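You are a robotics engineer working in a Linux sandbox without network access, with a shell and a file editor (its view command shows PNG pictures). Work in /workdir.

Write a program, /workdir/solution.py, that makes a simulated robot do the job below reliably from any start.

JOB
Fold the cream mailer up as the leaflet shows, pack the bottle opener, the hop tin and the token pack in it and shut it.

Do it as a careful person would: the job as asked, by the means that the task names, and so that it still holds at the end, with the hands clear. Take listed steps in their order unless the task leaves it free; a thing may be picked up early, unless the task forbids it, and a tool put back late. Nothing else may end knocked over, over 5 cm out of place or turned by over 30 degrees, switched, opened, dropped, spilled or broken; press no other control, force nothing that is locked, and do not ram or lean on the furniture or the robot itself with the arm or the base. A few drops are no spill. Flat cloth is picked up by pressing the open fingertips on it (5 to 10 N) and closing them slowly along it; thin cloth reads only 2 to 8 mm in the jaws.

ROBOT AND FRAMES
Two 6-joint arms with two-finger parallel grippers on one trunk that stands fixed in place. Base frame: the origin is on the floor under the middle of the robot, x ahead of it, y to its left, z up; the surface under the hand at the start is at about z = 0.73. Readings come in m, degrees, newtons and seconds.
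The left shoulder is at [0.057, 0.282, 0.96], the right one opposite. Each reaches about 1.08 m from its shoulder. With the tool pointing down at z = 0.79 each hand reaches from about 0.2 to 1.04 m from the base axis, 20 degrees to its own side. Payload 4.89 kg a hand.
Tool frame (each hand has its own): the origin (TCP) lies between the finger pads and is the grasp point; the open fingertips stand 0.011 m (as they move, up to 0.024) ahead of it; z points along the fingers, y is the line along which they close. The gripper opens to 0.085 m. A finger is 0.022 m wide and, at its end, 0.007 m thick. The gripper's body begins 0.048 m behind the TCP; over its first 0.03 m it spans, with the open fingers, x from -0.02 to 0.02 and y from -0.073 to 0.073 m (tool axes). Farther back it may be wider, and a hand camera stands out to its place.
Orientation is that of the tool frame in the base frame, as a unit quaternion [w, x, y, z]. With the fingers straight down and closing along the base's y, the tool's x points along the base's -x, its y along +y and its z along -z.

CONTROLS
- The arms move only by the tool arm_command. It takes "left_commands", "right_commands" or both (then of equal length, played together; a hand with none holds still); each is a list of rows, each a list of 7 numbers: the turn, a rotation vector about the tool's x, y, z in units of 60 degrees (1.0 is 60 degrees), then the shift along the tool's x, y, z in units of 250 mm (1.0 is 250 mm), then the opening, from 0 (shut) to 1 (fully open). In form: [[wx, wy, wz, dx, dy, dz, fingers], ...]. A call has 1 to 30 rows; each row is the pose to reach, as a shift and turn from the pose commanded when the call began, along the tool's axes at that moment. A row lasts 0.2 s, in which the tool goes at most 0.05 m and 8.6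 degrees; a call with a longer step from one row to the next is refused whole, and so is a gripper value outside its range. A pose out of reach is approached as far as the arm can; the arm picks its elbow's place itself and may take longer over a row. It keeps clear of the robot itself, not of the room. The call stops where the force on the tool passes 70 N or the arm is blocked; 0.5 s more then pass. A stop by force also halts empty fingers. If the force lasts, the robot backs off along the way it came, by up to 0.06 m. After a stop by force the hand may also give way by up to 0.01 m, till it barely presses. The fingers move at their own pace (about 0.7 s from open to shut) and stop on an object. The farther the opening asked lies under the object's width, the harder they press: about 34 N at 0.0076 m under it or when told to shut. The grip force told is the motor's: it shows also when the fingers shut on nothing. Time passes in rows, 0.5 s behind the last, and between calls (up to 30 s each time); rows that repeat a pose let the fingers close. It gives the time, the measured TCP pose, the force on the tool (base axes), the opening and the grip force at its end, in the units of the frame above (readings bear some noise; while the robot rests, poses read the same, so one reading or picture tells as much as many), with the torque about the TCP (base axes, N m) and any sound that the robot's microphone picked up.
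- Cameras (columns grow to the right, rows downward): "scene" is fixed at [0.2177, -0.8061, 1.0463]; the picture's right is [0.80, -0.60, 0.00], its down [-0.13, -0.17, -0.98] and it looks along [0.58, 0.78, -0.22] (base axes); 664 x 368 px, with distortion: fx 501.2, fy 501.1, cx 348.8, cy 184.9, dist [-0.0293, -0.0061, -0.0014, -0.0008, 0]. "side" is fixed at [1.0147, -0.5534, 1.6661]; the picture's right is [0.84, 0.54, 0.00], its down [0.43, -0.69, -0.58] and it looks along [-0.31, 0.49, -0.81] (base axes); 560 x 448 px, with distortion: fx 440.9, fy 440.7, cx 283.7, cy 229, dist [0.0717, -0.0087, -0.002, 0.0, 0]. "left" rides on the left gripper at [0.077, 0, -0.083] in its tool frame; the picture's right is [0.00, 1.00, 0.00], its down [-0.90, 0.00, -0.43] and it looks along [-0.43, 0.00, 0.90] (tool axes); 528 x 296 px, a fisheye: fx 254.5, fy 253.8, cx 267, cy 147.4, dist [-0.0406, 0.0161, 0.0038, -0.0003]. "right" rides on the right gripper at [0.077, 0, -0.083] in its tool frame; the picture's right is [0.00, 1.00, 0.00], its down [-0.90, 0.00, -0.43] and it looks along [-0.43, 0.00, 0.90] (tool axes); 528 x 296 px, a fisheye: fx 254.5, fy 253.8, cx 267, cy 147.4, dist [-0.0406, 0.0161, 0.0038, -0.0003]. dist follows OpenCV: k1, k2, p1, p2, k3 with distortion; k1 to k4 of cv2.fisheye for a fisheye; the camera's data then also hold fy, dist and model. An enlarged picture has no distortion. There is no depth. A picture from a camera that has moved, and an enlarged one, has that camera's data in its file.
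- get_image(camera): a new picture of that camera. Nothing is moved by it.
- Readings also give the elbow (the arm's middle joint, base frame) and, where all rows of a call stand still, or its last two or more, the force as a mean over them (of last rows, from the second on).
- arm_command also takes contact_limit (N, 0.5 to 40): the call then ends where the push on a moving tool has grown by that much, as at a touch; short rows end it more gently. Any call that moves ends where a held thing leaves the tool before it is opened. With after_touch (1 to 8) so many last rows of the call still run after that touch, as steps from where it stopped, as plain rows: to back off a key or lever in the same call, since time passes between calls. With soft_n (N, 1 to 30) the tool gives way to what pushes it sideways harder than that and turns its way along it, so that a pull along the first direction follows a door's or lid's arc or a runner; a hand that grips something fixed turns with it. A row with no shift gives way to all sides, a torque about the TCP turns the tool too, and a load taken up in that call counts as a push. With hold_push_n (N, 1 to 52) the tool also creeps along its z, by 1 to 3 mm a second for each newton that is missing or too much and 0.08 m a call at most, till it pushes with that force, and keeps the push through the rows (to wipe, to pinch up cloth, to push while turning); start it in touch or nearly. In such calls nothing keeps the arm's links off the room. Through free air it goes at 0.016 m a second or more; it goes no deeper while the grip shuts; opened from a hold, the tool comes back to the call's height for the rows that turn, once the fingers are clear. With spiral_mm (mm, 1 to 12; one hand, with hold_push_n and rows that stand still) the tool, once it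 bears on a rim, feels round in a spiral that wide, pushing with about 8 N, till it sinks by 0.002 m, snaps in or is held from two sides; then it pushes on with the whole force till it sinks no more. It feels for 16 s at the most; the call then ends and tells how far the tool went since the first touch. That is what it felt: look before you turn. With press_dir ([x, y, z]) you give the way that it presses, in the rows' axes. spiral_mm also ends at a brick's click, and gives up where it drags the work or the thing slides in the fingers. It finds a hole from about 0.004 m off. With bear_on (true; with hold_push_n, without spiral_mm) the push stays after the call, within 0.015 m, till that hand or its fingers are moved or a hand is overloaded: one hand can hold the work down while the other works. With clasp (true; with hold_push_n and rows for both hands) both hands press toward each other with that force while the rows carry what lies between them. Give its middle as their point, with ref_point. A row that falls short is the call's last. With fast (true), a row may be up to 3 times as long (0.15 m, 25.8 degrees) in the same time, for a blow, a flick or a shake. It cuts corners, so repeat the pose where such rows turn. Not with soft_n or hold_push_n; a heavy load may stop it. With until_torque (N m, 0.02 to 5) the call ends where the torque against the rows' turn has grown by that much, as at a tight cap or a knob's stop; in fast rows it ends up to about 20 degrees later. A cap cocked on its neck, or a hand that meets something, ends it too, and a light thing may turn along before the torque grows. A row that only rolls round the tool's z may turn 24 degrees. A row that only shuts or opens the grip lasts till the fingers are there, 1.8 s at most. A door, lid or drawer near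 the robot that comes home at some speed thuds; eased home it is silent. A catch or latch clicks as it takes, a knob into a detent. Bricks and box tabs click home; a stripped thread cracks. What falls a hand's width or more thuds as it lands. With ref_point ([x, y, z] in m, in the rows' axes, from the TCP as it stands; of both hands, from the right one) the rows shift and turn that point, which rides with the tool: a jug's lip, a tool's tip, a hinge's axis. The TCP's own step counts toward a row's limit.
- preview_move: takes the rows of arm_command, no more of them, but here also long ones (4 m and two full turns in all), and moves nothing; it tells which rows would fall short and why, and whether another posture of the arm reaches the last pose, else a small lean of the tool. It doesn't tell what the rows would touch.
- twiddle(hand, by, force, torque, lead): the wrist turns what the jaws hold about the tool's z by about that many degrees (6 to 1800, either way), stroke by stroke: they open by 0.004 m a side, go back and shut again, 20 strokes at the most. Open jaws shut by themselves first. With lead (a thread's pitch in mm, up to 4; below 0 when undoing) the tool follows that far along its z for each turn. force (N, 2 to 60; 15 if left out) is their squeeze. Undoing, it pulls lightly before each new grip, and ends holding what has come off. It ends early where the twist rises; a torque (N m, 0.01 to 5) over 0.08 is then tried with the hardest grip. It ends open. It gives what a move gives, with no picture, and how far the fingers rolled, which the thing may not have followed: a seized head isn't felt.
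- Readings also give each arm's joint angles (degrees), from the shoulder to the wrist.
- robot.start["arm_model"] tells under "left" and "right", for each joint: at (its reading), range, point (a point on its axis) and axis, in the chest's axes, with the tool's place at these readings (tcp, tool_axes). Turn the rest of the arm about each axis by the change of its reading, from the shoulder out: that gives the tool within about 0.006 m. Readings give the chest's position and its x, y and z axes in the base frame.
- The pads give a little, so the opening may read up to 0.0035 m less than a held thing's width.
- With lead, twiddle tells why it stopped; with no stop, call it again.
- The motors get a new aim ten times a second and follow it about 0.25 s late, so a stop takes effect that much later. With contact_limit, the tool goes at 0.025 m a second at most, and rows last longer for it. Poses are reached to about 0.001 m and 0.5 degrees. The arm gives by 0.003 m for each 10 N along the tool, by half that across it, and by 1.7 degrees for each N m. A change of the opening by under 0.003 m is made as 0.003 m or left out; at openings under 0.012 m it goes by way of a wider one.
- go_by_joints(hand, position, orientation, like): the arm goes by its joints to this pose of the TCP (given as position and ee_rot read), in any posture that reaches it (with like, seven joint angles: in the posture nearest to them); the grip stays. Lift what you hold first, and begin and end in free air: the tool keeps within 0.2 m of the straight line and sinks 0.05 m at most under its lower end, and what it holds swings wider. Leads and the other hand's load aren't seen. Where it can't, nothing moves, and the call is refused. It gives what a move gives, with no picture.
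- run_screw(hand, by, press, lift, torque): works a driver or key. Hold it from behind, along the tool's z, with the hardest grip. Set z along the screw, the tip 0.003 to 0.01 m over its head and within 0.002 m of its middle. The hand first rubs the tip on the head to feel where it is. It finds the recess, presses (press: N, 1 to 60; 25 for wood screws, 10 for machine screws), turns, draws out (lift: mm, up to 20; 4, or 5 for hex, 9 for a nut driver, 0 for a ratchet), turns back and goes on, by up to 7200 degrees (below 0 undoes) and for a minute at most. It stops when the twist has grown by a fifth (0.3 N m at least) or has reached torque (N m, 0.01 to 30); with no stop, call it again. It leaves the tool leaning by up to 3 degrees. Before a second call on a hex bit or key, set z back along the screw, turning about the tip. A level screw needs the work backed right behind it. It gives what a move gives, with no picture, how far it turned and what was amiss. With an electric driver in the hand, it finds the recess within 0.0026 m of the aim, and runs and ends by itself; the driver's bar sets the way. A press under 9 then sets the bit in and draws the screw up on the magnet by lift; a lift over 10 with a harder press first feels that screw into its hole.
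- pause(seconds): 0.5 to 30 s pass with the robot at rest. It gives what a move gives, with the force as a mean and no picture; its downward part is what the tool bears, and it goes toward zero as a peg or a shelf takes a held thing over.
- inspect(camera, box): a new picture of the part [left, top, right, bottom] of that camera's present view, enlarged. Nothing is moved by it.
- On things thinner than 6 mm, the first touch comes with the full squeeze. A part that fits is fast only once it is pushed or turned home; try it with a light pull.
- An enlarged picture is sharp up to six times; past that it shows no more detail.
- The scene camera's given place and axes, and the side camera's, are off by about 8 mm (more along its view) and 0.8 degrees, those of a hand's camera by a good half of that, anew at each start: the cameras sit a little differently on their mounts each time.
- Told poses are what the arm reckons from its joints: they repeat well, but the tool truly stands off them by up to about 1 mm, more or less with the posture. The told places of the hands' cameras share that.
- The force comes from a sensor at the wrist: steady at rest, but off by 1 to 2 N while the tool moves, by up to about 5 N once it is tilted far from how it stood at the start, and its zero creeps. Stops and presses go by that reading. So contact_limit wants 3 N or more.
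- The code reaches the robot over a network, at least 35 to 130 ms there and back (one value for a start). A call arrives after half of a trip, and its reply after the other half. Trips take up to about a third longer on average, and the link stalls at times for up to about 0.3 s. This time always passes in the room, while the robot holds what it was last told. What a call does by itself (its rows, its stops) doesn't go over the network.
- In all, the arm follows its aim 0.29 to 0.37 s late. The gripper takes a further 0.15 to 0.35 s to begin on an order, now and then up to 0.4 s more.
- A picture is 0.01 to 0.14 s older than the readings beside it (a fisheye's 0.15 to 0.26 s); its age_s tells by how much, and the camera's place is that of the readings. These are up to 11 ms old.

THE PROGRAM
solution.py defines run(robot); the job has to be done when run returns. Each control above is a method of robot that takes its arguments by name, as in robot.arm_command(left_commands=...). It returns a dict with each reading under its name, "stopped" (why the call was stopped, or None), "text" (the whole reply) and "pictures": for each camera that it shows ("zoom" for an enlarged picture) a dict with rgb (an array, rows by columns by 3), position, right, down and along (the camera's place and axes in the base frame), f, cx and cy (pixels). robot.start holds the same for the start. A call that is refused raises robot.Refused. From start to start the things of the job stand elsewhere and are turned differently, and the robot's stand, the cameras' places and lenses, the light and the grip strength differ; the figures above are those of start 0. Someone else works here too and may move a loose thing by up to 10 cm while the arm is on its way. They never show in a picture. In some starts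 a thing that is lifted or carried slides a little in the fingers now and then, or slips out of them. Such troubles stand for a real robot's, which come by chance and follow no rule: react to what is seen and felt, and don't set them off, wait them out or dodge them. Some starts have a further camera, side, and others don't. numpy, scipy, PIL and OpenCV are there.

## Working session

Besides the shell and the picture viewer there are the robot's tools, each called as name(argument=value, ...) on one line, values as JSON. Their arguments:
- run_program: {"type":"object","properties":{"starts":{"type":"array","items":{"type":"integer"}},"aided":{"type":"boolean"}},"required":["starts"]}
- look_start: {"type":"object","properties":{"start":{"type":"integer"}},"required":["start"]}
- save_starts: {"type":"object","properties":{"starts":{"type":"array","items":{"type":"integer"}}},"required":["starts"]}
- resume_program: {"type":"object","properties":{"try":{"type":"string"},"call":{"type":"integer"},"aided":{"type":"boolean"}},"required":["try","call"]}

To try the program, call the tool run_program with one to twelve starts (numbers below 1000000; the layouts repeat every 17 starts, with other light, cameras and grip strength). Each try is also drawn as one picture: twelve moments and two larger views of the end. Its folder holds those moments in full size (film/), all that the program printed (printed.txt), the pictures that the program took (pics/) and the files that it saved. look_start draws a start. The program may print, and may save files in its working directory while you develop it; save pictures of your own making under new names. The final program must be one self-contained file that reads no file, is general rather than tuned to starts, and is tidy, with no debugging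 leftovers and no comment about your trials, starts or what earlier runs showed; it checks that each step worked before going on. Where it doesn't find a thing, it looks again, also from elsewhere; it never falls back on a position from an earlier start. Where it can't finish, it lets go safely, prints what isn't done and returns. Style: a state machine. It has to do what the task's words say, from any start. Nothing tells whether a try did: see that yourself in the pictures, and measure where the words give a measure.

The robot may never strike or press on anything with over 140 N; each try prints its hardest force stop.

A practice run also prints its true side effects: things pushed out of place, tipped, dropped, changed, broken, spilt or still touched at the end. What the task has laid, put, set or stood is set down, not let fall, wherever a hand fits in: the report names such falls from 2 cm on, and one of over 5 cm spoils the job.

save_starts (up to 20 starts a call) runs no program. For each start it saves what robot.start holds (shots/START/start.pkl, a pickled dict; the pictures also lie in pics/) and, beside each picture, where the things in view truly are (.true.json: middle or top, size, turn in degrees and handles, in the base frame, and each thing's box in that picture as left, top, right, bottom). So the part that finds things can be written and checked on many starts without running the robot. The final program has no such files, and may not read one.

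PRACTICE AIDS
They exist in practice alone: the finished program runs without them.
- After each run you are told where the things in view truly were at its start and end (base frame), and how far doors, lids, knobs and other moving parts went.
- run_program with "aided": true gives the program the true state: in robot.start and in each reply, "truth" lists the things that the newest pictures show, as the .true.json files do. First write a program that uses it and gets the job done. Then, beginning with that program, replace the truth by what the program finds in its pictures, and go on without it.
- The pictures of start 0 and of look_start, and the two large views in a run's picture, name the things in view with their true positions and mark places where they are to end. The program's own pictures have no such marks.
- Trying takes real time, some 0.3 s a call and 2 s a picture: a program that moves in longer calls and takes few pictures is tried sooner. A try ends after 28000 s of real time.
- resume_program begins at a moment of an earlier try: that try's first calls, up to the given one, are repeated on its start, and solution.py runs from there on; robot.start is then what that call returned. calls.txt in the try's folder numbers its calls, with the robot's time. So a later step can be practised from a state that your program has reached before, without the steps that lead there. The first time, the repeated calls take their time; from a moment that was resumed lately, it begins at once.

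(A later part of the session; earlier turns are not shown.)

```bash
cd /workdir && cat src/f_job.py
```

```text
# ---------------------------------------------------------------------------------------------
# The job
# ---------------------------------------------------------------------------------------------

STANDING = 70
WING_RANGE = (87, 101)
SHUT = 87
TRIES = {'align_blank': 7, 'clear_away': 5, 'pack': 4, 'crease_wing': 4}


class Job:
    """A state machine: after each state the hands draw back and look, and what they see picks the next."""

    def __init__(self, robot):
        self.rig = Rig(robot)
        self.mailer = self.table = self.route = self.frame = None
        self.items, self.packed = {}, {}
        self.latched = set()
        self.touched = []
        self.flap_creased = False
        self.tries = Counter()
        self.attempt = 0

    @property
    def folds(self):
        return self.mailer.state

    def run(self):
        while True:
            try:
                state, *arguments = step = self.next_state()
                if state is None:
                    print('The mailer is folded, packed and shut.')
                    return
                self.attempt = self.tries[step]
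                self.tries[step] += 1
                if self.attempt >= TRIES.get(state.__name__, 3):
                    break
                state(*arguments)
            except Setback as setback:
                print(f'{state.__name__} {arguments}: {setback}')
                self.retreat()
            if not self.look():
                break
        print('Not done:', ', '.join(self.left_to_do()))

    def next_state(self):
        """The first step of the job that the last look does not show as done."""
        if self.mailer is None:
            return (self.survey,)
        folds = self.folds
        if folds['lid'] < 20:
            for name in ITEMS:
                if name not in self.items and name not in self.packed:
                    return self.search_for, name
            if folds['F'] < 25:
                self.route = plan_route(self.table, self.frame, self.items.values(), self.route and self.route[-1])
            for name in self.items:
                if self.in_the_way(name):
                    return self.clear_away, name
            if folds['F'] < 25 and not self.aligned():
                return (self.align_blank,)
            if folds['F'] < STANDING:
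                return (self.raise_front_wall,)
            if folds['B'] < STANDING:
                return (self.raise_back_wall,)
            for side in (-1, 1):
                if side not in self.latched and self.open_ears(side):
                    return self.fold_ears, side
            for side in (1, -1):
                if side not in self.latched:
                    return self.roll_side_wall, side
            for name in ITEMS:
                if name not in self.packed:
                    return self.pack, name
                if self.push_needed(name):
                    return self.push_home, name
            if not self.flap_creased:
                return (self.crease_flap,)
            for side in (1, -1):
                if folds['w' + SIDE[side]] < WING_RANGE[0]:
                    return self.crease_wing, side
        return (self.shut_lid if folds['lid'] < SHUT else None,)

    def left_to_do(self):
        steps = ['folding the mailer'] * (len(self.latched) < 2)
        return steps + [f'packing the {name}' for name in ITEMS if name not in self.packed] + ['shutting the lid']

    def aligned(self):
        frame, goal = self.mailer.frame, self.route[-1]
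        return -8 < frame.x - goal.x < 13 and abs(frame.y - goal.y) < 15 and abs(wrap(frame.yaw)) < 4

    def open_ears(self, side):
        return [wall for wall in 'FB' if self.folds['e' + wall + SIDE[side]] < STANDING]

    def room_needed(self):
        """The cells of the table that the card and the hands will still sweep."""
        if self.folds['B'] < STANDING:
            return room_to_fold(self.table, self.route if self.folds['F'] < 25 else [self.mailer.frame])
        return self.table.grid.covered(SIDE_ROOM * (len(self.latched) < 2), [work_place(self.table, self.frame)])

    def in_the_way(self, name):
        """Whether an item hinders the folding, or lies too far off to be taken from straight above."""
        grid, item = self.table.grid, self.items[name]
        distance = grid.distance(self.room_needed())[grid.covered(item.model.values(), [item.frame])]
        return (distance.min(initial=np.inf) < ITEM_MARGIN - 5
                or spare_reach(self.hand_for(name), shifted(self.grip_on(name)[1], z=30)) < 20)

    # Moving and looking -------------------------------------------------------------------------

    def go(self, paths, **options):
        """Leads the hands along paths given in the mailer's frame."""
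        return self.rig.move({hand: [self.frame(pose) for pose in path] for hand, path in paths.items()}, **options)

    def views_from(self, poses):
        self.rig.move({hand: [within_reach(hand, pose)] * 3 for hand, pose in poses.items()})
        return self.rig.views(poses)

    def overview(self, shift=0):
        """Views of the near and the far part of the table."""
        return [view for x, y, ahead in ((470, 260, 0), (690, 300, 10))
                for view in self.views_from({hand: (np.array([x + shift, (y + shift) * hand, 1150]), aim(ahead), 0)
                                             for hand in HAND})]

    def expect(self, **folds):
        """Notes the folds that a state is about to work on, with the angles they should end at."""
        self.touched += folds
        self.folds.update(folds)

    def look(self):
        """Finds the mailer, its folds and the items again. Tells whether it could."""
        for attempt in range(3):
            if self.mailer is None:
                return True
            flat = self.folds['F'] < STANDING
            x, y, _ = self.mailer.frame.point((40 * flat, 0, 0))
            stand = Frame(x - 25 * attempt, y, 0)
            try:
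                views = self.views_from({hand: stand(looking(hand, 235 + 35 * flat + 60 * attempt)) for hand in HAND})
                standing = [wall for wall in 'FB' if self.folds[wall] > 25 and self.folds['lid'] < 20]
                self.mailer = track(self.mailer, views, list(dict.fromkeys(standing + self.touched)))
            except Setback as setback:
                print('look:', setback)
                continue
            self.frame, self.touched = self.mailer.frame, []
            self.note_items(views)
            return True
        return False

    def note_items(self, views):
        """Follows the items on the table and in the box, as far as the views show them."""
        grid, open_table = self.table.grid, self.open_table(views)
        for name, known in self.items.items():
            item = find_item(name, views, grid, open_table & (np.hypot(grid.x - known.frame.x, grid.y - known.frame.y) < 150))
            if item and np.linalg.norm(item.frame.origin - known.frame.origin) > 20:
                self.items[name] = item
        if len(self.latched) < 2 or self.folds['lid'] > 20:
            return
        grid = Grid(self.frame.origin[:2] - 150, self.frame.origin[:2] + 150, 3.0)
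        inside = grid.covered([INTERIOR], [self.frame])
        for name in ITEMS:
            if name not in self.items:
                item = find_item(name, views, grid, inside, CARD, PACKING[name].heading)
                if item:
                    self.packed[name] = item

    def open_table(self, views):
        """The cells of the table's top that neither the mailer nor anything else covers."""
        grid = self.table.grid
        points = self.frame.local(np.c_[grid.x.ravel(), grid.y.ravel(), np.full(grid.x.size, TABLE + 10)])
        hidden = np.all([self.mailer.hidden(points, view) for view in views], 0).reshape(grid.x.shape)
        return self.table.top & ~self.table.obstacles & ~hidden

    def retreat(self):
        """Sets down or lets go of what the hands hold, and draws them out of the work."""
        rig = self.rig
        try:
            if rig.load:
                hand, rig.load = rig.load, None
                if rig.gap(hand) > rig.aims[hand][2] + 3:
                    place, rot, opening = rig.aims[hand]
                    rig.move({hand: [(np.array([*place[:2], TABLE + 20]), rot, opening)]}, contact_limit=6)
            for hand in HAND:
                if rig.gap(hand) > max(1.5, rig.aims[hand][2] + 1):
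                    rig.move({hand: [opened(rig.aims[hand], min(85, rig.gap(hand) + 14))]})
            paths = {}
            for hand, (place, rot, opening) in rig.aims.items():
                back = place - 80 * rot[:, 2]
                paths[hand] = [within_reach(hand, (back, rot, opening))]
                if self.frame:
                    x, y, z = self.frame.local(back)
                    out = self.frame.point((x, hand * max(hand * y, 290), max(z, 170)))
                    paths[hand] += [(out, rot, opening)] * bool(x > 40 and self.folds['B'] > 20)
            rig.move(paths)
        except Setback as setback:
            print('retreat:', setback)

    # States: getting ready ----------------------------------------------------------------------

    def survey(self):
        """Finds the blank, the table and the items, and learns how the cameras sit."""
        cameras = self.rig.cameras = {hand: Camera() for hand in HAND}
        views = self.overview(35 * self.attempt)
        for view in views[:2]:
            view.learn_table_colour()
        blank = find_blank(views)
        x, y, _ = blank.frame.point((55, 0, 0))
        views += self.views_from({hand: (np.array([min(x, 720), y + 170 * hand, 1060]), aim(0, -12 * hand, 80 * hand), 0)
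                                  for hand in HAND})
        blank.fit(views, windows=(9, 7, 5, 3, 2, 2), mounts=[camera.mount for camera in cameras.values()])
        if min(blank.support(views[:2]), blank.support(views[-2:])) < 0.5:
            raise Setback('the flat mailer is not in sight')
        self.mailer, self.frame, self.table = blank, blank.frame, Table(views, blank)
        self.folds.update({name: 0.0 for name in MAILER if name != 'base'})
        for name in ITEMS:
            item = find_item(name, views, self.table.grid, self.open_table(views))
            if item:
                self.items[name] = item

    def search_for(self, name):
        views = self.overview(35 * self.attempt - 35)
        item = find_item(name, views, self.table.grid, self.open_table(views))
        if item is None:
            raise Setback('it is not in sight')
        self.items[name] = item

    def clear_away(self, name):
        """Moves an item that lies in the way of the folding to a free spot."""
        hand = self.hand_for(name)
        grip = self.pick_up(hand, name)
        item = self.items[name]
        others = [other for other in self.items.values() if other is not item]
        x, y = parking_place(self.table, self.room_needed(), item, others, hand, self.route[-1].y)
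        there = shifted(grip, x - item.frame.x, y - item.frame.y)
        del self.items[name]
        self.rig.move({hand: [shifted(grip, z=28), shifted(there, z=28), shifted(there, z=10)]}, step=35)
        self.set_down(hand, there, 20)
        item.state.update(x=x, y=y)
        self.items[name] = item
        self.spot(hand, name)

    def align_blank(self):
        """Slides and turns the flat blank toward the table's edge, one finger in a notch at each end."""
        frames, diagonal, end, roll = plan_stroke(self.table, self.route)
        if len(frames) < 2:
            raise Setback('the fingers cannot get at the blank')

        def upright(hand, place, gap, z):
            return place(corner_finger(end * hand, diagonal, roll, gap, z))

        def fingers(places, gap, z):
            return {hand: [leant(hand, upright(hand, place, gap, z + table[hand]), leans[hand]) for place in places]
                    for hand in HAND}

        leans = {hand: max(lean_needed(hand, upright(hand, place, 5, 0), 60) for place in frames) for hand in HAND}
        table = dict.fromkeys(HAND, 0)
        views = self.views_from({hand: upright(hand, frames[0], 5, 110) for hand in HAND})
        self.mailer = track(self.mailer, views, [])
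        seen = self.mailer.frame
        if np.hypot(seen.x - frames[0].x, seen.y - frames[0].y) > 8 or abs(wrap(seen.yaw - frames[0].yaw)) > 3:
            raise Setback('the blank has been moved')
        self.rig.move(fingers([seen], 5, 12))
        self.rig.move(fingers([seen], 5, 3), contact_limit=8)
        self.rig.move(fingers([seen] * 2, 5, -1))
        table = {hand: self.rig.tip_height(hand) for hand in HAND}
        log('   table', table)  # dev
        if max(table.values()) > 2.4:
            raise Setback('a finger came down on the card')
        self.rig.move(fingers([seen], 5, 1.2))
        self.rig.move(fingers([seen] + frames[1:] + frames[-1:], 1.5, 1.2), step=20)
        self.folds.update(x=frames[-1].x, y=frames[-1].y, yaw=frames[-1].yaw)
        self.rig.move({hand: fingers(frames[-1:], 4, 3)[hand] + fingers(frames[-1:], 4, 60)[hand] for hand in HAND})

    # States: folding ----------------------------------------------------------------------------

    def raise_front_wall(self):
        """Lifts the overhanging wall from below and bends it well past upright, so that it stays up."""
        seen = self.folds['F']
        self.expect(F=84)
        hold = touching((18, 10, CARD), EZ, aim(0, -28))
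        angles = [a for a in (*range(0, 130, 10), 128, 135, 141, 146, 146) if a > seen - 15]
        start = front_wall_finger(angles[0])
        self.go({1: [shifted(hold, z=60), shifted(hold, z=3)], -1: [shifted(start, -10, 0, 90), shifted(start, -10)]})
        self.rig.bear_down(1, 22)
        self.go({-1: [shifted(start, z=-12)] + [front_wall_finger(a) for a in angles if a <= 30]}, step=10)
        self.go({-1: [front_wall_finger(a) for a in angles if a > 30]})
        self.rig.wait(12)
        back = [pushing({'F': a}, 'F', -108, -30, aim(22, 20)) for a in (130, 110, 90, 70)]
        self.go({-1: back + [shifted(back[-1], -10, -15, 60)]})
        self.go({1: [shifted(hold, z=100)]})

    def raise_back_wall(self):
        """Tips the blank by its front wall to get a finger under the lid, then bends the back wall over."""
        front, seen = self.folds['F'], self.folds['B']
        self.expect(B=90, eBL=-24, eBR=-24)
        corner_hold = touching((-15, 170, CARD), EZ, aim(0, -30))
        if seen < 25:
            low = touching((260, -62, 2), EZ, UNDER_LID)
            middle_hold = touching((5, 0, CARD), EZ, aim(5, -28))
            self.pinch(1, 25)
            self.slide_box(1, min(self.frame.x, max(595, self.table.edge + 45)), pinching(1, front, 0, 25))
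            self.go({-1: [shifted(aside(-1), 100), shifted(low, 0, -100, 120), shifted(low, 0, -100, 5)]})
            self.go({1: [swung(pinching(1, front - 15, 0, 25), EX, -14, (0, 200, 0))]}, step=30, swing=5)
< truncated lines 306-315 >
...hold, -30, 30, 120), shifted(corner_hold, z=3)],
                     -1: [aside(-1), shifted(lid_lifter(seen - 12), y=-150), lid_lifter(seen - 12)]})
        self.rig.bear_down(1, 30)
        self.go({-1: [lid_lifter(a) for a in range(50, 101, 10) if a > seen - 12]
                 + [pushing({'B': a}, 'flap', 268, -66, UNDER_LID) for a in (112, 120, 126)]})
        steep = aim(-10, 15, 90)
        self.go({-1: [pushing({'B': 126}, 'lid', 190, -40, turn(EZ, 25) @ aim(0, 45, 90)),
                      pushing({'B': 126}, 'B', 110, -10, steep)]}, step=30)
        self.go({-1: [pushing({'B': a}, 'B', 110, -10, steep) for a in (134, 140, 145, 150, 154, 158, 160, 160)]})
        self.rig.wait(14)
        self.go({-1: [pushing({'B': a}, 'B', 110, -10, steep) for a in (135, 115)] + [tip_at((150, -10, 60), steep)]},
                step=30)
        self.go({-1: [tip_at((150, -270, 130), steep), aside(-1)], 1: [shifted(corner_hold, -20, 30, 130)]})

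    def pinch(self, hand, y):
        """Takes the front wall between the jaws, while the other hand goes to wait beside the box."""
        wide = pinching(hand, self.folds['F'], 42, y)
        self.go({hand: [shifted(wide, z=85), wide], -hand: [aside(-hand)]})
        self.go({hand: [opened(wide, 0)]})
        if not 1.5 < self.rig.gap(hand) < 5:
            raise Setback('the jaws missed the front wall')

    def slide_box(self, hand, x, grip):
        """Squares the pinched box to the robot, that far from it."""
        self.frame = Frame(x, self.frame.y, 0)
        self.folds.update(x=x, yaw=0.0)
        self.go({hand: [grip]}, step=15, swing=4)

    def hold_box(self, hand):
        """Holds the box by its front wall at its work place."""
        self.pinch(hand, 45 * hand)
        self.slide_box(hand, work_place(self.table, self.frame).x, pinching(hand, 88, 0, 45 * hand))

    def release_box(self, hand):
        self.go({hand: [pinching(hand, 88, 30, 45 * hand)]})
        self.go({hand: [shifted(pinching(hand, 88, 30, 45 * hand), z=85)]})

    def fold_ears(self, side):
        """Sweeps the ears of one side far into the box; they spring back to a right angle."""
        walls = self.open_ears(side)
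        self.expect(**{'e' + wall + SIDE[side]: 84 for wall in walls})
        self.hold_box(-side)
        self.go({side: [shifted(ear_finger(side, 'F', 88, 0, 6), 0, 75 * side, 90)]})
        for wall in walls:
            standing, start, deepest = (88, -20, 146) if wall == 'F' else (self.folds['B'], -58, 152)

            def finger(angle, gap=0):
                return ear_finger(side, wall, standing, angle, gap)

            sweep = (start / 2, 0, 15, 30, 50, 70, 90, 110, 125, 138, deepest, deepest)
            self.go({side: [shifted(finger(0, 6), y=75 * side), shifted(finger(start, 6), y=45 * side), finger(start, 6)]
                     + [finger(a) for a in sweep]})
            self.rig.wait(3 + 4 * self.attempt)
            self.go({side: [finger(a) for a in (130, 110, 90, 70)] + [shifted(finger(70), y=75 * side)]})
        self.go({side: [aside(side)]})
        self.release_box(-side)

    def roll_side_wall(self, side):
        """Raises a side, rolls its inner wall over the ears and presses the tabs into their slots."""
        holder, first = -side, not self.latched
        self.expect(**side_folds(side, 90, 85, 95))
        self.hold_box(holder)
        if first:
            self.straighten_back_wall(side)
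        low = touching((-10, 226 * side, 2), EZ, aim(0, -45 * side))
        tipped = swung(pinching(holder, 80 if first else 88, 0, 45 * holder), EX, side * (6 if first else 7),
                       (0, holder * (200 if first else 103), 0))
        self.go({side: [shifted(low, 0, 45 * side, 110)]})
        self.go({side: [shifted(low, 0, 35 * side, 60), shifted(low, y=30 * side)], holder: [tipped]}, swing=6)
        self.go({side: [low]}, step=15)
        self.go({holder: [pinching(holder, 89, 0, 45 * holder)], side: [side_lifter(side, 17)]}, step=20, swing=4)
        self.go({side: [side_lifter(side, a) for a in (25, 35, 45)] + [side_pusher(side, a) for a in (55, 65, 75, 85, 90)]
                 + [side_pusher(side, 90, a) for a in (15, 30)]})
        self.go({side: [side_roller(side, rolled, lean, 60, y) for rolled, lean, y in (
            *[(30, 45, 213)] * 3, (45, 42, 213), (60, 38, 215), (75, 32, 218), (90, 25, 220), (102, 18, 222),
            (115, 12, 224))]})
        grip = self.squeeze_side(side)
        self.go({side: [shifted(grip, z=-5)] * 2})
        self.go({side: [shifted(opened(grip, 30), z=-5)]})
        top = touching((-10, 97 * side, 67), EZ, aim())
        self.go({side: [shifted(opened(grip, 30), z=70)] + [shifted(top, z=25)] * 5 + [shifted(top, z=2)]})
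        for depth in (7, 10):
            self.go({side: [shifted(top, z=-depth)] * 3}, step=4)
            if self.rig.clicks >= 2:
                break
        else:
            raise Setback('the tabs did not click home')
        self.latched.add(side)
        self.rig.clicks, self.touched = 0, []
        self.folds.update(side_folds(side, 90, 85, 95), **{'e' + wall + SIDE[side]: 90 for wall in 'FB'})
        self.go({side: [shifted(top, z=40), aside(side)]})
        self.release_box(holder)

    def squeeze_side(self, side):
        """Shuts the jaws in stages till the inner wall lies flat on the ears; returns that grip."""
        grip = opened(side_roller(side, 180, 0), 0)
        for _ in range(3):
            for rolled in (135, 150, 165, 180):
                self.go({side: [side_roller(side, rolled, 0)] * 2})
                if np.linalg.norm(self.rig.force(side)) > 30:
                    raise Setback('the inner wall jams')
            self.go({side: [grip]})
            if self.rig.gap(side) < 11.5:
                return grip
            self.go({side: [opened(grip, 36)]})
        raise Setback('the inner wall does not lie flat')

    def straighten_back_wall(self, side):
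        """Pushes the lid's wing till the back wall is upright, so that the ears clear the wall's top."""
        def finger(angle):
            return pushing({'B': angle}, 'w' + SIDE[side], 200, 130 * side, aim(-10, -45 * side))

        self.go({side: [shifted(finger(68), y=70 * side)] + [finger(a) for a in (68, 80, 86, 91, 91)]})
        self.go({side: [finger(80), shifted(finger(80), y=60 * side)]})

    # States: packing ----------------------------------------------------------------------------

    def hand_for(self, name):
        return 1 if self.items[name].frame.y > (self.route[-1] if self.folds['F'] < 25 else self.frame).y else -1

    def grip_on(self, name):
        """The roll on the item that keeps the hand's camera nearest to the robot, and that grip."""
        item, packing = self.items[name], PACKING[name]
        if SYMMETRY[name] < 90:
            item.state['yaw'] = 0.0
        roll = min(packing.rolls, key=lambda roll: abs(wrap(roll - item.frame.yaw)))
        return roll, item.frame(packing.grip(roll))

    def spot(self, hand, name):
        """Looks at an item from close above; tells how far it lies from where it was thought to."""
        above = shifted(opened(self.grip_on(name)[1], 0), z=135)
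        known = self.items.pop(name).frame.origin[:2]
        for shift in ((0, 0, 0), (0, 70 * hand, 20), (-60, 40 * hand, 40)):
            views = self.views_from({hand: shifted(above, *shift)})
            item = find_item(name, views, Grid(known - 160, known + 160, 3.0))
            if item:
                self.items[name] = item
                return np.linalg.norm(item.frame.origin[:2] - known)
        raise Setback('it is no longer there')

    def pick_up(self, hand, name):
        """Shuts the jaws on an item on the table; returns the grip."""
        width = PACKING[name].width
        if self.folds['B'] > 25:
            self.go({hand: [aside(hand)], -hand: [aside(-hand)]})
        if self.spot(hand, name) > 15:
            self.spot(hand, name)
        grip = within_reach(hand, opened(self.grip_on(name)[1], min(85, width + 28)), 30)
        self.rig.move({hand: [within_reach(hand, shifted(grip, z=100))] * 3 + [shifted(grip, z=22)]})
        if self.rig.move({hand: [grip]}, contact_limit=6):
            raise Setback('a finger came down on something')
        grip = opened(grip, width - 8)
        self.rig.move({hand: [grip]})
        if abs(self.rig.gap(hand) - width) > 4.5:
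            raise Setback('the jaws missed it')
        self.rig.load = hand
        return grip

    def set_down(self, hand, grip, clearance):
        """Lowers what the hand holds till it touches, opens the jaws by the clearance and lifts them."""
        rig = self.rig
        if rig.gap(hand) < grip[2] + 3:
            raise Setback('it slipped out of the jaws')
        rig.move({hand: [shifted(grip, z=-1)]}, contact_limit=5)
        free = opened(rig.aims[hand], min(85, grip[2] + 8 + clearance))
        rig.load = None
        rig.move({hand: [free]})
        rig.move({hand: [shifted(free, *(-100 * free[1][:, 2]))]})

    def pack(self, name):
        """Carries an item in front of the upright lid and sets it down in the box."""
        hand, packing = self.hand_for(name), PACKING[name]
        grip = self.pick_up(hand, name)
        roll = self.grip_on(name)[0] - packing.heading if name == 'bottle opener' else 0
        rot = aim(*packing.lean, wrap(roll))
        down = opened(tip_at((*packing.spot, CARD + 4 + 0.4 * max(packing.lean)), rot, packing.width), grip[2])
        beside = shifted(down, -45 - packing.spot[0], 270 * hand - packing.spot[1], 82)
        del self.items[name]
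        self.rig.move({hand: [shifted(grip, z=28)]})
        self.go({hand: [(beside[0], DOWN, grip[2]), beside, shifted(down, -25, 0, 82), shifted(down, z=75),
                        shifted(down, z=24)]}, step=35)
        self.set_down(hand, self.frame(down), 6)
        self.go({hand: [shifted(aside(hand), y=-100 * hand)]})

    def push_needed(self, name):
        """How far a packed item is still to be pushed to leave room for the next."""
        if list(self.packed)[-1] != name:
            return 0
        x, y, _ = self.frame.local(self.packed[name].frame.origin)
        distance = {'bottle opener': 37 - x, 'token pack': y + 41}.get(name, 0)
        return distance if distance > 3.5 else 0

    def push_home(self, name):
        """Pushes the opener back toward the lid, or the token pack toward the right wall."""
        item, distance = self.packed[name], self.push_needed(name)
        x, y, _ = self.frame.local(item.frame.origin)
        if name == 'bottle opener':
            hand, way = 1, EX
            start, end = (tip_at((x - 26.5 + travel, y - 10, CARD + 5), turn(EZ, -5.7) @ aim(lean), 62)
                          for travel, lean in ((-7, 0), (distance, 8)))
        else:
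            hand, way = -1, -EY
            start, end = (touching((x, y + 37.5 - travel, CARD + 4), EY, aim()) for travel in (-8, distance))
        self.go({hand: [shifted(start, -15, 0, 110), shifted(start, z=90), shifted(start, z=22)], -hand: [aside(-hand)]})
        if self.go({hand: [start]}, contact_limit=6):
            raise Setback('a finger came down on something')
        self.go({hand: [end, end]}, step=8)
        self.go({hand: [shifted(end, *(-5 * way)), shifted(end, *(-5 * way - 110 * end[1][:, 2]))]})

    # States: shutting ---------------------------------------------------------------------------

    def crease_flap(self):
        standing = self.folds['B']
        self.folds['flap'] = 38
        self.hold_box(-1)
        wide = flap_grip(standing, 0, 45)
        self.go({1: [shifted(wide, 0, 90, 25), shifted(wide, 0, 70, 25), wide]})
        self.go({1: [flap_grip(standing, 0, 0)]})
        if not 1.5 < self.rig.gap(1) < 5:
            raise Setback('the jaws missed the flap')
        self.go({1: [flap_grip(standing, a, 0) for a in (*np.linspace(8, 85, 11), *np.linspace(77, 47, 5))]})
        self.flap_creased = True
        self.go({1: [flap_grip(standing, 47, 20)]})
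        self.go({1: [shifted(flap_grip(standing, 47, 20), 0, 130, 10), aside(1)]})
        self.release_box(-1)

    def crease_wing(self, side):
        """Squeezes a wing almost flat onto the lid; it springs back to a little over a right angle."""
        self.expect(**{'w' + SIDE[side]: 92})
        behind = wing_grip(side, 0, 48, 80, opening=60, gap=15)
        sweep = [wing_grip(side, angle, out, standing, lid, 60) for angle, out, standing, lid in (
            (0, 48, 85, 0), (12, 48, 91, 3), (28, 48, 92, 4), (45, 48, 92, 4), (60, 47, 92, 3), (75, 46, 91, 2),
            (90, 44, 89, 0), (105, 42, 87, 0), (120, 39, 86, 0), (132, 36, 86, 0))]
        self.hold_box(-side)
        self.go({side: [shifted(behind, -60, 80 * side, 30), shifted(behind, 0, 45 * side, 15), behind] + sweep})
        self.go({side: [wing_grip(side, a, 34, 86) for a in (142, 142, 152, 152, 163, 163)]})
        self.rig.wait(2 + 5 * self.attempt)
        self.go({side: sweep[-1:] * 3 + sweep[-2:4:-1] + [shifted(sweep[5], 0, 80 * side, 20), aside(side)]})
        self.release_box(-side)

    def shut_lid(self):
        """Brings the lid down with the flap tucked under it, the other hand backing the box, and presses it shut."""
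        seen = self.folds['lid']
        self.expect(lid=91)
        self.folds['flap'] = 89
        backing = pushing({'B': 90}, 'B', 110, 75, aim(-14, -58), -1.5)
        over = astride_lid(0, 42, -10, 48, 75)
        self.go({1: [aside(1), shifted(backing, 25, 170, 60), shifted(backing, 20, 0, 5)],
                 -1: [shifted(over, -20, -200, 50)]})
        self.go({1: [backing] * 2}, step=10)
        if seen < 75:
            self.go({-1: [shifted(over, z=35), over]})
            self.go({-1: [astride_lid(*stage, 75) for stage in (
                (4, 55, -10, 48), (12, 66, -10, 48), (22, 74, -8, 47), (32, 82, -4, 46), (32, 82, -4, 46))]}, step=15)
            for stage in ((42, 90, 2, 44), (48, 100, 10, 41), (53, 110, 17, 39), (58, 118, 22, 37),
                          (63, 116, 24, 37), (68, 112, 25, 37)):
                self.go({-1: [astride_lid(*stage)] * 2}, step=15)
                self.check_lid_yields()
            self.go({-1: [on_lid(69, 20)] * 2})
            for lid, lean in ((74, 15), (80, 10), (85, 5), (89, 3)):
                self.go({-1: [on_lid(lid, lean)]}, step=8)
                self.check_lid_yields()
            self.go({-1: [shifted(on_lid(89, 3), z=40)]})
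        presses = [pushing({'B': 90, 'lid': a}, 'lid', 228, 0, aim(10)) for a in (70, 78, 84, 88, 90, 92, 92)]
        self.go({-1: [shifted(presses[0], z=10)] * 3 + presses})
        self.rig.wait(3)
        self.go({-1: [shifted(presses[-1], z=100)],
                 1: [shifted(backing, 20, 0, 10), shifted(backing, 20, 170, 100), aside(1)]})

    def check_lid_yields(self):
        if np.linalg.norm(self.rig.force(-1)) > 18:
            raise Setback('the lid meets something')


def run(robot):
    Job(robot).run()
```

```bash
cd /workdir && cat src/a_geom.py src/c_rig.py src/e_moves.py
```

```text
"""Folds the cream mailer, packs the opener, the tin and the token pack in it and shuts it.

Lengths are in mm and angles in degrees. In the mailer's own frame X runs from the middle of its
bottom toward the lid, Y to the left and Z up from the table. A hand or side is +1 (left) or -1
(right). A pose is (TCP position, rotation matrix, opening).
"""
import re
from collections import Counter

import cv2
import numpy as np
from scipy.spatial.transform import Rotation

EX, EY, EZ = np.eye(3)
DOWN = np.diag([-1.0, 1.0, -1.0])
TABLE = 730.0
CARD = 3.0
HAND = {1: 'left', -1: 'right'}
SIDE = {1: 'L', -1: 'R'}


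class Setback(Exception):
    """A step did not work out; it may be tried again."""


# ---------------------------------------------------------------------------------------------
# Geometry
# ---------------------------------------------------------------------------------------------

def turn(axis, angle):
    return cv2.Rodrigues(np.asarray(axis, float) * np.radians(angle))[0]


def wrap(angle, period=360):
    return (angle + period / 2) % period - period / 2


def aim(ahead=0, left=0, roll=0):
    """The tool pointing down, rolled, then tipped to point ahead and to the left."""
    return turn(EX, left) @ turn(EY, -ahead) @ DOWN @ turn(EZ, roll)


def tip_reach(opening):
    """How far the fingertips stand ahead of the TCP."""
    return np.sqrt(57.5 ** 2 - (opening / 2 - 5.7) ** 2) - 34.5


def tip_at(point, rot, opening=0, offset=(0, 0, 0)):
    """The pose that brings the middle of the fingertips, plus a tool offset, to the point."""
    lever = np.add(offset, (0, 0, tip_reach(opening)))
    return np.asarray(point, float) - rot @ lever, rot, opening


def touching(point, normal, rot, gap=0):
    """The pose in which the shut fingertips just touch a face at the point."""
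    normal = np.asarray(normal, float)
    stand_off = 11 * abs(rot[:, 0] @ normal) + 7.5 * abs(rot[:, 1] @ normal) + gap
    return tip_at(np.add(point, stand_off * normal), rot)


def shifted(pose, x=0, y=0, z=0):
    return pose[0] + (x, y, z), pose[1], pose[2]


def opened(pose, opening):
    return pose[0], pose[1], opening


def swung(pose, axis, angle, pivot):
    rot = turn(axis, angle)
    return rot @ (pose[0] - pivot) + pivot, rot @ pose[1], pose[2]


def tip_dip(pose):
    """How far the lowest corner of the fingertips lies under their middle."""
    return np.abs(pose[1][2, :2]) @ (11, pose[2] / 2 + 7.5)


def arm_foot(hand):
    return np.array([60.0, 420 * hand, 960])


def spare_reach(hand, pose):
    """How much farther than a pose in the base frame the arm can stretch."""
    x, y, z = pose[0] - 242 * pose[1][:, 2] - arm_foot(hand)
    return 817 - np.hypot(np.sqrt(max(x * x + y * y - 133 ** 2, 0)) - 100, z)


def leant(hand, pose, lean):
    """The pose tipped outward, away from the arm's foot, with the fingertips as high as before."""
    tip = pose[0] + pose[1][:, 2] * tip_reach(pose[2])
    axis = np.cross(tip - arm_foot(hand), EZ)
    tipped = swung(pose, axis / np.linalg.norm(axis), lean, tip)
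    return shifted(tipped, z=tip_dip(tipped) - tip_dip(pose))


def lean_needed(hand, pose, lift=0):
    """The least lean with which the arm reaches the pose, also when it is lifted."""
    return next((lean for lean in range(0, 40, 2) if spare_reach(hand, shifted(leant(hand, pose, lean), z=lift)) > 18), 40)


def within_reach(hand, pose, lift=0):
    return leant(hand, pose, lean_needed(hand, pose, lift))


class Frame:
    """A place and heading on the table. Called with a pose, it gives that pose in the base frame."""

    def __init__(self, x, y, yaw, z=0.0):
        self.x, self.y, self.yaw = x, y, yaw
        self.origin = np.array([x, y, TABLE + z])
        self.rot = turn(EZ, yaw)

    def point(self, local):
        return np.asarray(local, float) @ self.rot.T + self.origin

    def local(self, point):
        return (np.asarray(point, float) - self.origin) @ self.rot

    def __call__(self, pose):
        return self.point(pose[0]), self.rot @ pose[1], pose[2]


class Slab:
    """A convex outline with a thickness; it may hang on another slab by a crease."""

    def __init__(self, outline, parent=None, pivot=(0, 0), axis=EX, z=(0, CARD)):
        corners = np.array(outline, float)
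        if cv2.contourArea(corners.astype(np.float32), True) < 0:
            corners = corners[::-1]
        self.corners, self.parent, self.axis, self.z = corners, parent, axis, z
        self.pivot = np.array([*pivot, CARD / 2])
        sides = np.roll(corners, -1, 0) - corners
        lengths = np.linalg.norm(sides, axis=1)
        self.normals = sides[:, ::-1] * (1, -1) / lengths[:, None]
        self.offsets = (self.normals * corners).sum(1)
        rim = []
        for corner, side, length, normal in zip(corners, sides, lengths, self.normals):
            count = int(length / 7 + 0.5)
            for k in range(count):
                rim += [[*(corner + side * (k + 0.5) / count), level, *side / length, 0, *normal, 0] for level in z]
        self.rim, self.along, self.outward = np.split(np.array(rim), 3, axis=1)

    def covers(self, points, margin=0.0):
        return (points[:, :2] @ self.normals.T < self.offsets + margin).all(1)


def mailer_panels():
    """F and B are the front and back walls. Per side: e ears, o outer wall, t its top, i inner wall, w wing."""
    def both_halves(half):
        return half + [(x, -y) for x, y in half[::-1]]

    panels = {
        'base': Slab(both_halves([(-61.6, 103.2), (61.6, 103.2)])),
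        'F': Slab(both_halves([(-124.5, 100), (-61.6, 100)]), 'base', (-61.6, 0), EY),
        'B': Slab(both_halves([(61.6, 100), (124.5, 100)]), 'base', (61.6, 0), -EY),
        'lid': Slab(both_halves([(124.5, 93), (244, 93)]), 'B', (124.5, 0), -EY),
        'flap': Slab(both_halves([(244, 88), (278, 88), (294, 82), (300.5, 66)]), 'lid', (244, 0), -EY),
    }
    ear = [(123, 100), (121, 132), (107.5, 157), (69, 157), (65, 153), (65, 100)]
    wing = [(127, 92), (140, 119), (163, 138), (177.5, 146), (218, 146), (237, 92)]
    for s, k in SIDE.items():
        for name, parent, crease, outline in (
                ('eF', 'F', 100, [(-x, y) for x, y in ear]),
                ('eB', 'B', 100, ear),
                ('o', 'base', 103.2, [(-63.5, 103.2), (63.5, 103.2), (63.5, 166.3), (-63.5, 166.3)]),
                ('t', 'o' + k, 166.3, [(-60, 166.3), (60, 166.3), (60, 173.2), (-60, 173.2)]),
                ('i', 't' + k, 173.2, [(-59.5, 173.2), (59.5, 173.2), (56, 234.5), (-56, 234.5)]),
                ('w', 'lid', 92, wing)):
            panels[name + k] = Slab([(x, y * s) for x, y in outline], parent, (0, crease * s), EX * s)
    return panels


MAILER = mailer_panels()
INTERIOR = Slab([(-60, -95), (60, -95), (60, 95), (-60, 95)])
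ITEMS = {
    'bottle opener': {
        'handle': Slab([(-60, -12), (17, -12), (17, 12), (-60, 12)], z=(0, 18)),
        'head': Slab([(17, -9), (40, -19), (55, -19), (60, -14), (60, 14), (55, 19), (40, 19), (17, 9)], z=(7.5, 10.5))},
    'token pack': {'pack': Slab([(-37.5, -23), (37.5, -23), (37.5, 23), (-37.5, 23)], z=(0, 18))},
    'hop tin': {'tin': Slab([27.2 * turn(EZ, a)[:2, 0] for a in range(0, 360, 18)], z=(0, 19))},
}


def placement(folds, name, model=MAILER):
    """Rotation and shift that take a panel from the flat blank to where the folds put it."""
    slab = model[name]
    if slab.parent is None:
        return np.eye(3), np.zeros(3)
    rot, shift = placement(folds, slab.parent, model)
    fold = turn(slab.axis, folds.get(name, 0))
    return rot @ fold, shift + rot @ (slab.pivot - fold @ slab.pivot)


def on_panel(folds, name, x, y, z=CARD / 2):
    rot, shift = placement(folds, name)
    return rot @ (x, y, z) + shift


def outer_normal(folds, name):
    return -placement(folds, name)[0][:, 2]


def pushing(folds, name, x, y, rot, gap=0):
    """The shut fingertips on the outer face of a panel."""
    return touching(on_panel(folds, name, x, y, 0), outer_normal(folds, name), rot, gap)




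# ---------------------------------------------------------------------------------------------
# The robot
# ---------------------------------------------------------------------------------------------

def rotation_vector(start, end):
    """The turn from one orientation to another, in degrees about the first one's axes."""
    return np.degrees(Rotation.from_matrix(start.T @ end).as_rotvec())


class Rig:
    """The two arms, driven along poses in the base frame, and their cameras."""

    def __init__(self, robot):
        self.robot, self.reading = robot, robot.start
        self.cameras = {hand: Camera() for hand in HAND}
        self.aims = {hand: (self.position(hand), self.rotation(hand), min(85, self.gap(hand))) for hand in HAND}
        self.adrift = set(HAND)
        self.clicks = 0
        self.load = None

    def position(self, hand):
        return np.array(self.reading[HAND[hand] + '_position']) * 1000

    def rotation(self, hand):
        return Rotation.from_quat(np.roll(self.reading[HAND[hand] + '_ee_rot'], -1)).as_matrix()

    def force(self, hand):
        return np.array(self.reading[HAND[hand] + '_contact_force'], float)

    def gap(self, hand):
        return self.reading[HAND[hand] + '_opening'] * 1000

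    def tip_height(self, hand):
        """How high the lowest corner of the fingertips stands over the table."""
        pose = self.position(hand), self.rotation(hand), self.gap(hand)
        return pose[0][2] + pose[1][2, 2] * tip_reach(pose[2]) - tip_dip(pose) - TABLE

    def call(self, control, **arguments):
        try:
            reply = getattr(self.robot, control)(**arguments)
        except self.robot.Refused as refusal:
            raise Setback(f'{control} was refused: {refusal}')
        if 'left_position' in reply:
            self.reading = reply
        self.clicks += str(reply.get('heard')).count('click')
        return reply

    def views(self, hands=HAND):
        return [View(self.call('get_image', camera=HAND[hand])['pictures'][HAND[hand]], self.cameras[hand])
                for hand in hands]

    def wait(self, seconds):
        self.call('pause', seconds=seconds)

    def rows(self, paths, step, swing):
        """Cuts the hands' paths into rows of one length that are short enough."""
        rows = {hand: [self.aims[hand]] for hand in paths}
        for k in range(max(map(len, paths.values()))):
            legs = {hand: (rows[hand][-1], path[min(k, len(path) - 1)]) for hand, path in paths.items()}
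            count = int(np.ceil(max(max(np.linalg.norm(b[0] - a[0]) / step, 0.5,
                                        np.linalg.norm(rotation_vector(a[1], b[1])) / swing) for a, b in legs.values())))
            for hand, (a, b) in legs.items():
                rows[hand] += [(a[0] + (b[0] - a[0]) * part, a[1] @ turn(rotation_vector(a[1], b[1]), part), b[2])
                               for part in np.arange(1, count + 1) / count]
        return {hand: path[1:] for hand, path in rows.items()}

    def move(self, paths, step=48, swing=8.3, **options):
        """Leads each hand through its poses. Tells whether a touch, where one is watched for, ended the move."""
        restarts = 0
        while all(paths.values()):
            rows = self.rows(paths, step, swing)
            commands = {}
            for hand, path in rows.items():
                place, rot, _ = self.aims[hand]
                commands[HAND[hand] + '_commands'] = [
                    np.r_[rotation_vector(rot, pose[1]) / 60, (pose[0] - place) @ rot / 250, pose[2] / 85].tolist()
                    for pose in path[:30]]
            reply = self.call('arm_command', **commands, **options)
            stop, short = reply['stopped'], 'out of reach' in reply['text']
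            row = re.search(r'row (\d+)', stop or '')
            done = int(row.group(1)) if row else 30
            astray = bool(stop or short or 'hold_push_n' in options)
            for hand, path in rows.items():
                self.aims[hand] = path[:done][-1]
                if astray or hand in self.adrift:
                    self.aims[hand] = self.position(hand), self.rotation(hand), self.aims[hand][2]
            self.adrift = (self.adrift | set(HAND if stop else rows)) if astray else self.adrift - set(rows)
            if short:
                raise Setback('a pose was out of reach')
            if stop and 'left the tool' in stop and self.load is None and restarts < 5:
                restarts, done = restarts + 1, done - 1
            elif stop and 'contact_limit' in options and 'left the tool' not in stop:
                return True
            elif stop:
                raise Setback(stop)
            paths = {hand: path[done:] for hand, path in rows.items()}
        return False

    def bear_down(self, hand, newtons):
        """Presses straight down where the hand is, and keeps the push."""
        pose = self.aims[hand]
        self.move({hand: [pose] * 2}, hold_push_n=newtons, bear_on=True, press_dir=(-pose[1][2]).tolist())


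# ---------------------------------------------------------------------------------------------
# Poses and paths, in the mailer's frame
# ---------------------------------------------------------------------------------------------

def looking(hand, height=235):
    return tip_at((-60, 165 * hand, height), aim(12, -8 * hand))


def aside(hand):
    return tip_at((-50, 280 * hand, 170), aim())


def pinching(hand, angle, opening, y):
    """The jaws on the front wall, which stands at the angle."""
    rot = turn(EY, angle - 90) @ aim(roll=90 * hand)
    return opened(tip_at(on_panel({'F': angle}, 'F', -91.6, y), rot, CARD), opening)


def front_wall_finger(angle):
    """Up to 70 degrees the finger's narrow side carries the wall's edge; from there on its tip pushes."""
    if angle <= 70:
        return tip_at(on_panel({'F': angle}, 'F', -124.5, -30, 0), aim(20, 10), 0, (-11, 0, -20))
    return pushing({'F': angle}, 'F', -108, -30, aim(np.interp(angle, (80, 120), (20, 22)),
                                                     np.interp(angle, (80, 120), (10, 20))))


UNDER_LID = turn(EZ, 18) @ aim(0, 58, 90)


def lid_lifter(angle):
    """The finger that carries the tuck flap's edge and so raises the lid and the back wall."""
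    return tip_at(on_panel({'B': angle - 5, 'lid': 7}, 'flap', 264, -88, 0), UNDER_LID, 0, (11, -7.5, -22))


def ear_finger(side, wall, standing, angle, gap=0):
    name = 'e' + wall + SIDE[side]
    if wall == 'F':
        x, y, rot = -97, 140, aim(18 - angle / 6, -50 * side)
    else:
        x, y = 97, np.interp(angle, (30, 70), (146, 140))
        rot = aim(np.interp(angle, (-35, 0, 40, 146), (-10, 3, 20, 12)), -55 * side)
    return pushing({wall: standing, name: angle}, name, x, y * side, rot, gap)


def side_folds(side, outer, top=0, inner=0):
    return {letter + SIDE[side]: angle for letter, angle in zip('oti', (outer, top, inner))}


def side_lifter(side, angle):
    """The finger that carries the inner wall's edge and so raises the whole side."""
    edge = on_panel(side_folds(side, angle), 'i' + SIDE[side], -10, 234 * side, 0)
    return tip_at(edge, aim(0, -45 * side), 0, (0, -14.5 * side, -24))


def side_pusher(side, outer, top=0):
    return pushing(side_folds(side, outer, top), 'i' + SIDE[side], -10, 213 * side, aim(0, -45 * side))


def side_roller(side, rolled, lean, opening=None, y=224):
    """The inner finger on the inner wall, rolled in that far; the outer finger backs the outer wall."""
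    top = min(95, rolled * 0.8)
    point = on_panel(side_folds(side, 90, top, rolled - top), 'i' + SIDE[side], -10, y * side, 0)
    if opening is None:
        opening = (105.5 - abs(point[1])) / np.cos(np.radians(lean)) + max(0, -37 * np.tan(np.radians(lean)))
    return tip_at(point, aim(0, -lean * side), opening, (0, -side * opening / 2, 0))


def flap_grip(standing, angle, opening):
    """The left hand's jaws on the tuck flap of the upright lid."""
    rot = turn(EY, 90 - standing - angle) @ aim(0, -55, -90)
    return opened(tip_at(on_panel({'B': standing, 'flap': angle}, 'flap', 272, 60), rot, CARD), opening)


def wing_grip(side, angle, out, standing, lid=0, opening=None, gap=0):
    """One finger on the wing, that far out from its crease; the other one behind the lid."""
    name = 'w' + SIDE[side]
    folds = {'B': standing, 'lid': lid, name: angle}
    rot = turn(EY, 90 - standing - lid) @ aim(0, -70 * side, -90 * side)
    normal, back = outer_normal(folds, name), outer_normal(folds, 'lid')
    finger = on_panel(folds, name, 182, (92 + out) * side, 0)
    finger = finger + normal * (11 * abs(rot[:, 0] @ normal) + 3.75 * abs(rot[:, 1] @ normal) + gap)
    if opening is None:
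        opening = (on_panel(folds, 'lid', 182, 0, 0) - finger) @ back - 3.75
    return tip_at(finger + back * (opening / 2 + 3.75), rot, opening)


def astride_lid(lid, flap, lean, out, opening=None):
    """The open jaws astride the crease between lid and flap, the front finger that far out on the flap."""
    folds = {'B': 90, 'lid': lid, 'flap': flap}
    rot = aim(lean, 0, -90)
    flap_normal, lid_normal = outer_normal(folds, 'flap'), outer_normal(folds, 'lid')
    closing = rot[:, 1] * np.sign(rot[0, 1])
    finger = on_panel(folds, 'flap', 244 + out, 50, 0) + flap_normal * max(0, 7.5 * closing @ flap_normal)
    if opening is None:
        opening = (on_panel(folds, 'lid', 200, 50, 0) - finger) @ lid_normal / (closing @ lid_normal)
    return tip_at(finger + closing * opening / 2, rot, opening)


def on_lid(lid, lean):
    """The rear one of the open fingers on top of the lid."""
    rot = aim(lean, 0, -90)
    return tip_at(on_panel({'B': 90, 'lid': lid}, 'lid', 204, 50, 0), rot, 70, (0, 35 * np.sign(rot[0, 1]), 0))


class Packing:
    """How an item is gripped (place along it, width, rolls) and where and how turned it goes down in the box."""

    def __init__(self, along, width, rolls, spot, heading, lean=(0, 0)):
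        self.along, self.width, self.rolls = along, width, rolls
        self.spot, self.heading, self.lean = np.array(spot, float), heading, lean

    def grip(self, roll):
        return tip_at((self.along, 0, 4), aim(roll=roll), self.width)


PACKING = {
    'bottle opener': Packing(-10, 24, (0, 180), (0, 10), -90, (4, 0)),
    'token pack': Packing(0, 75, (90, -90), (-21, -17), 90),
    'hop tin': Packing(0, 54, (0,), (-17, 36), 0, (0, 6)),
}
```

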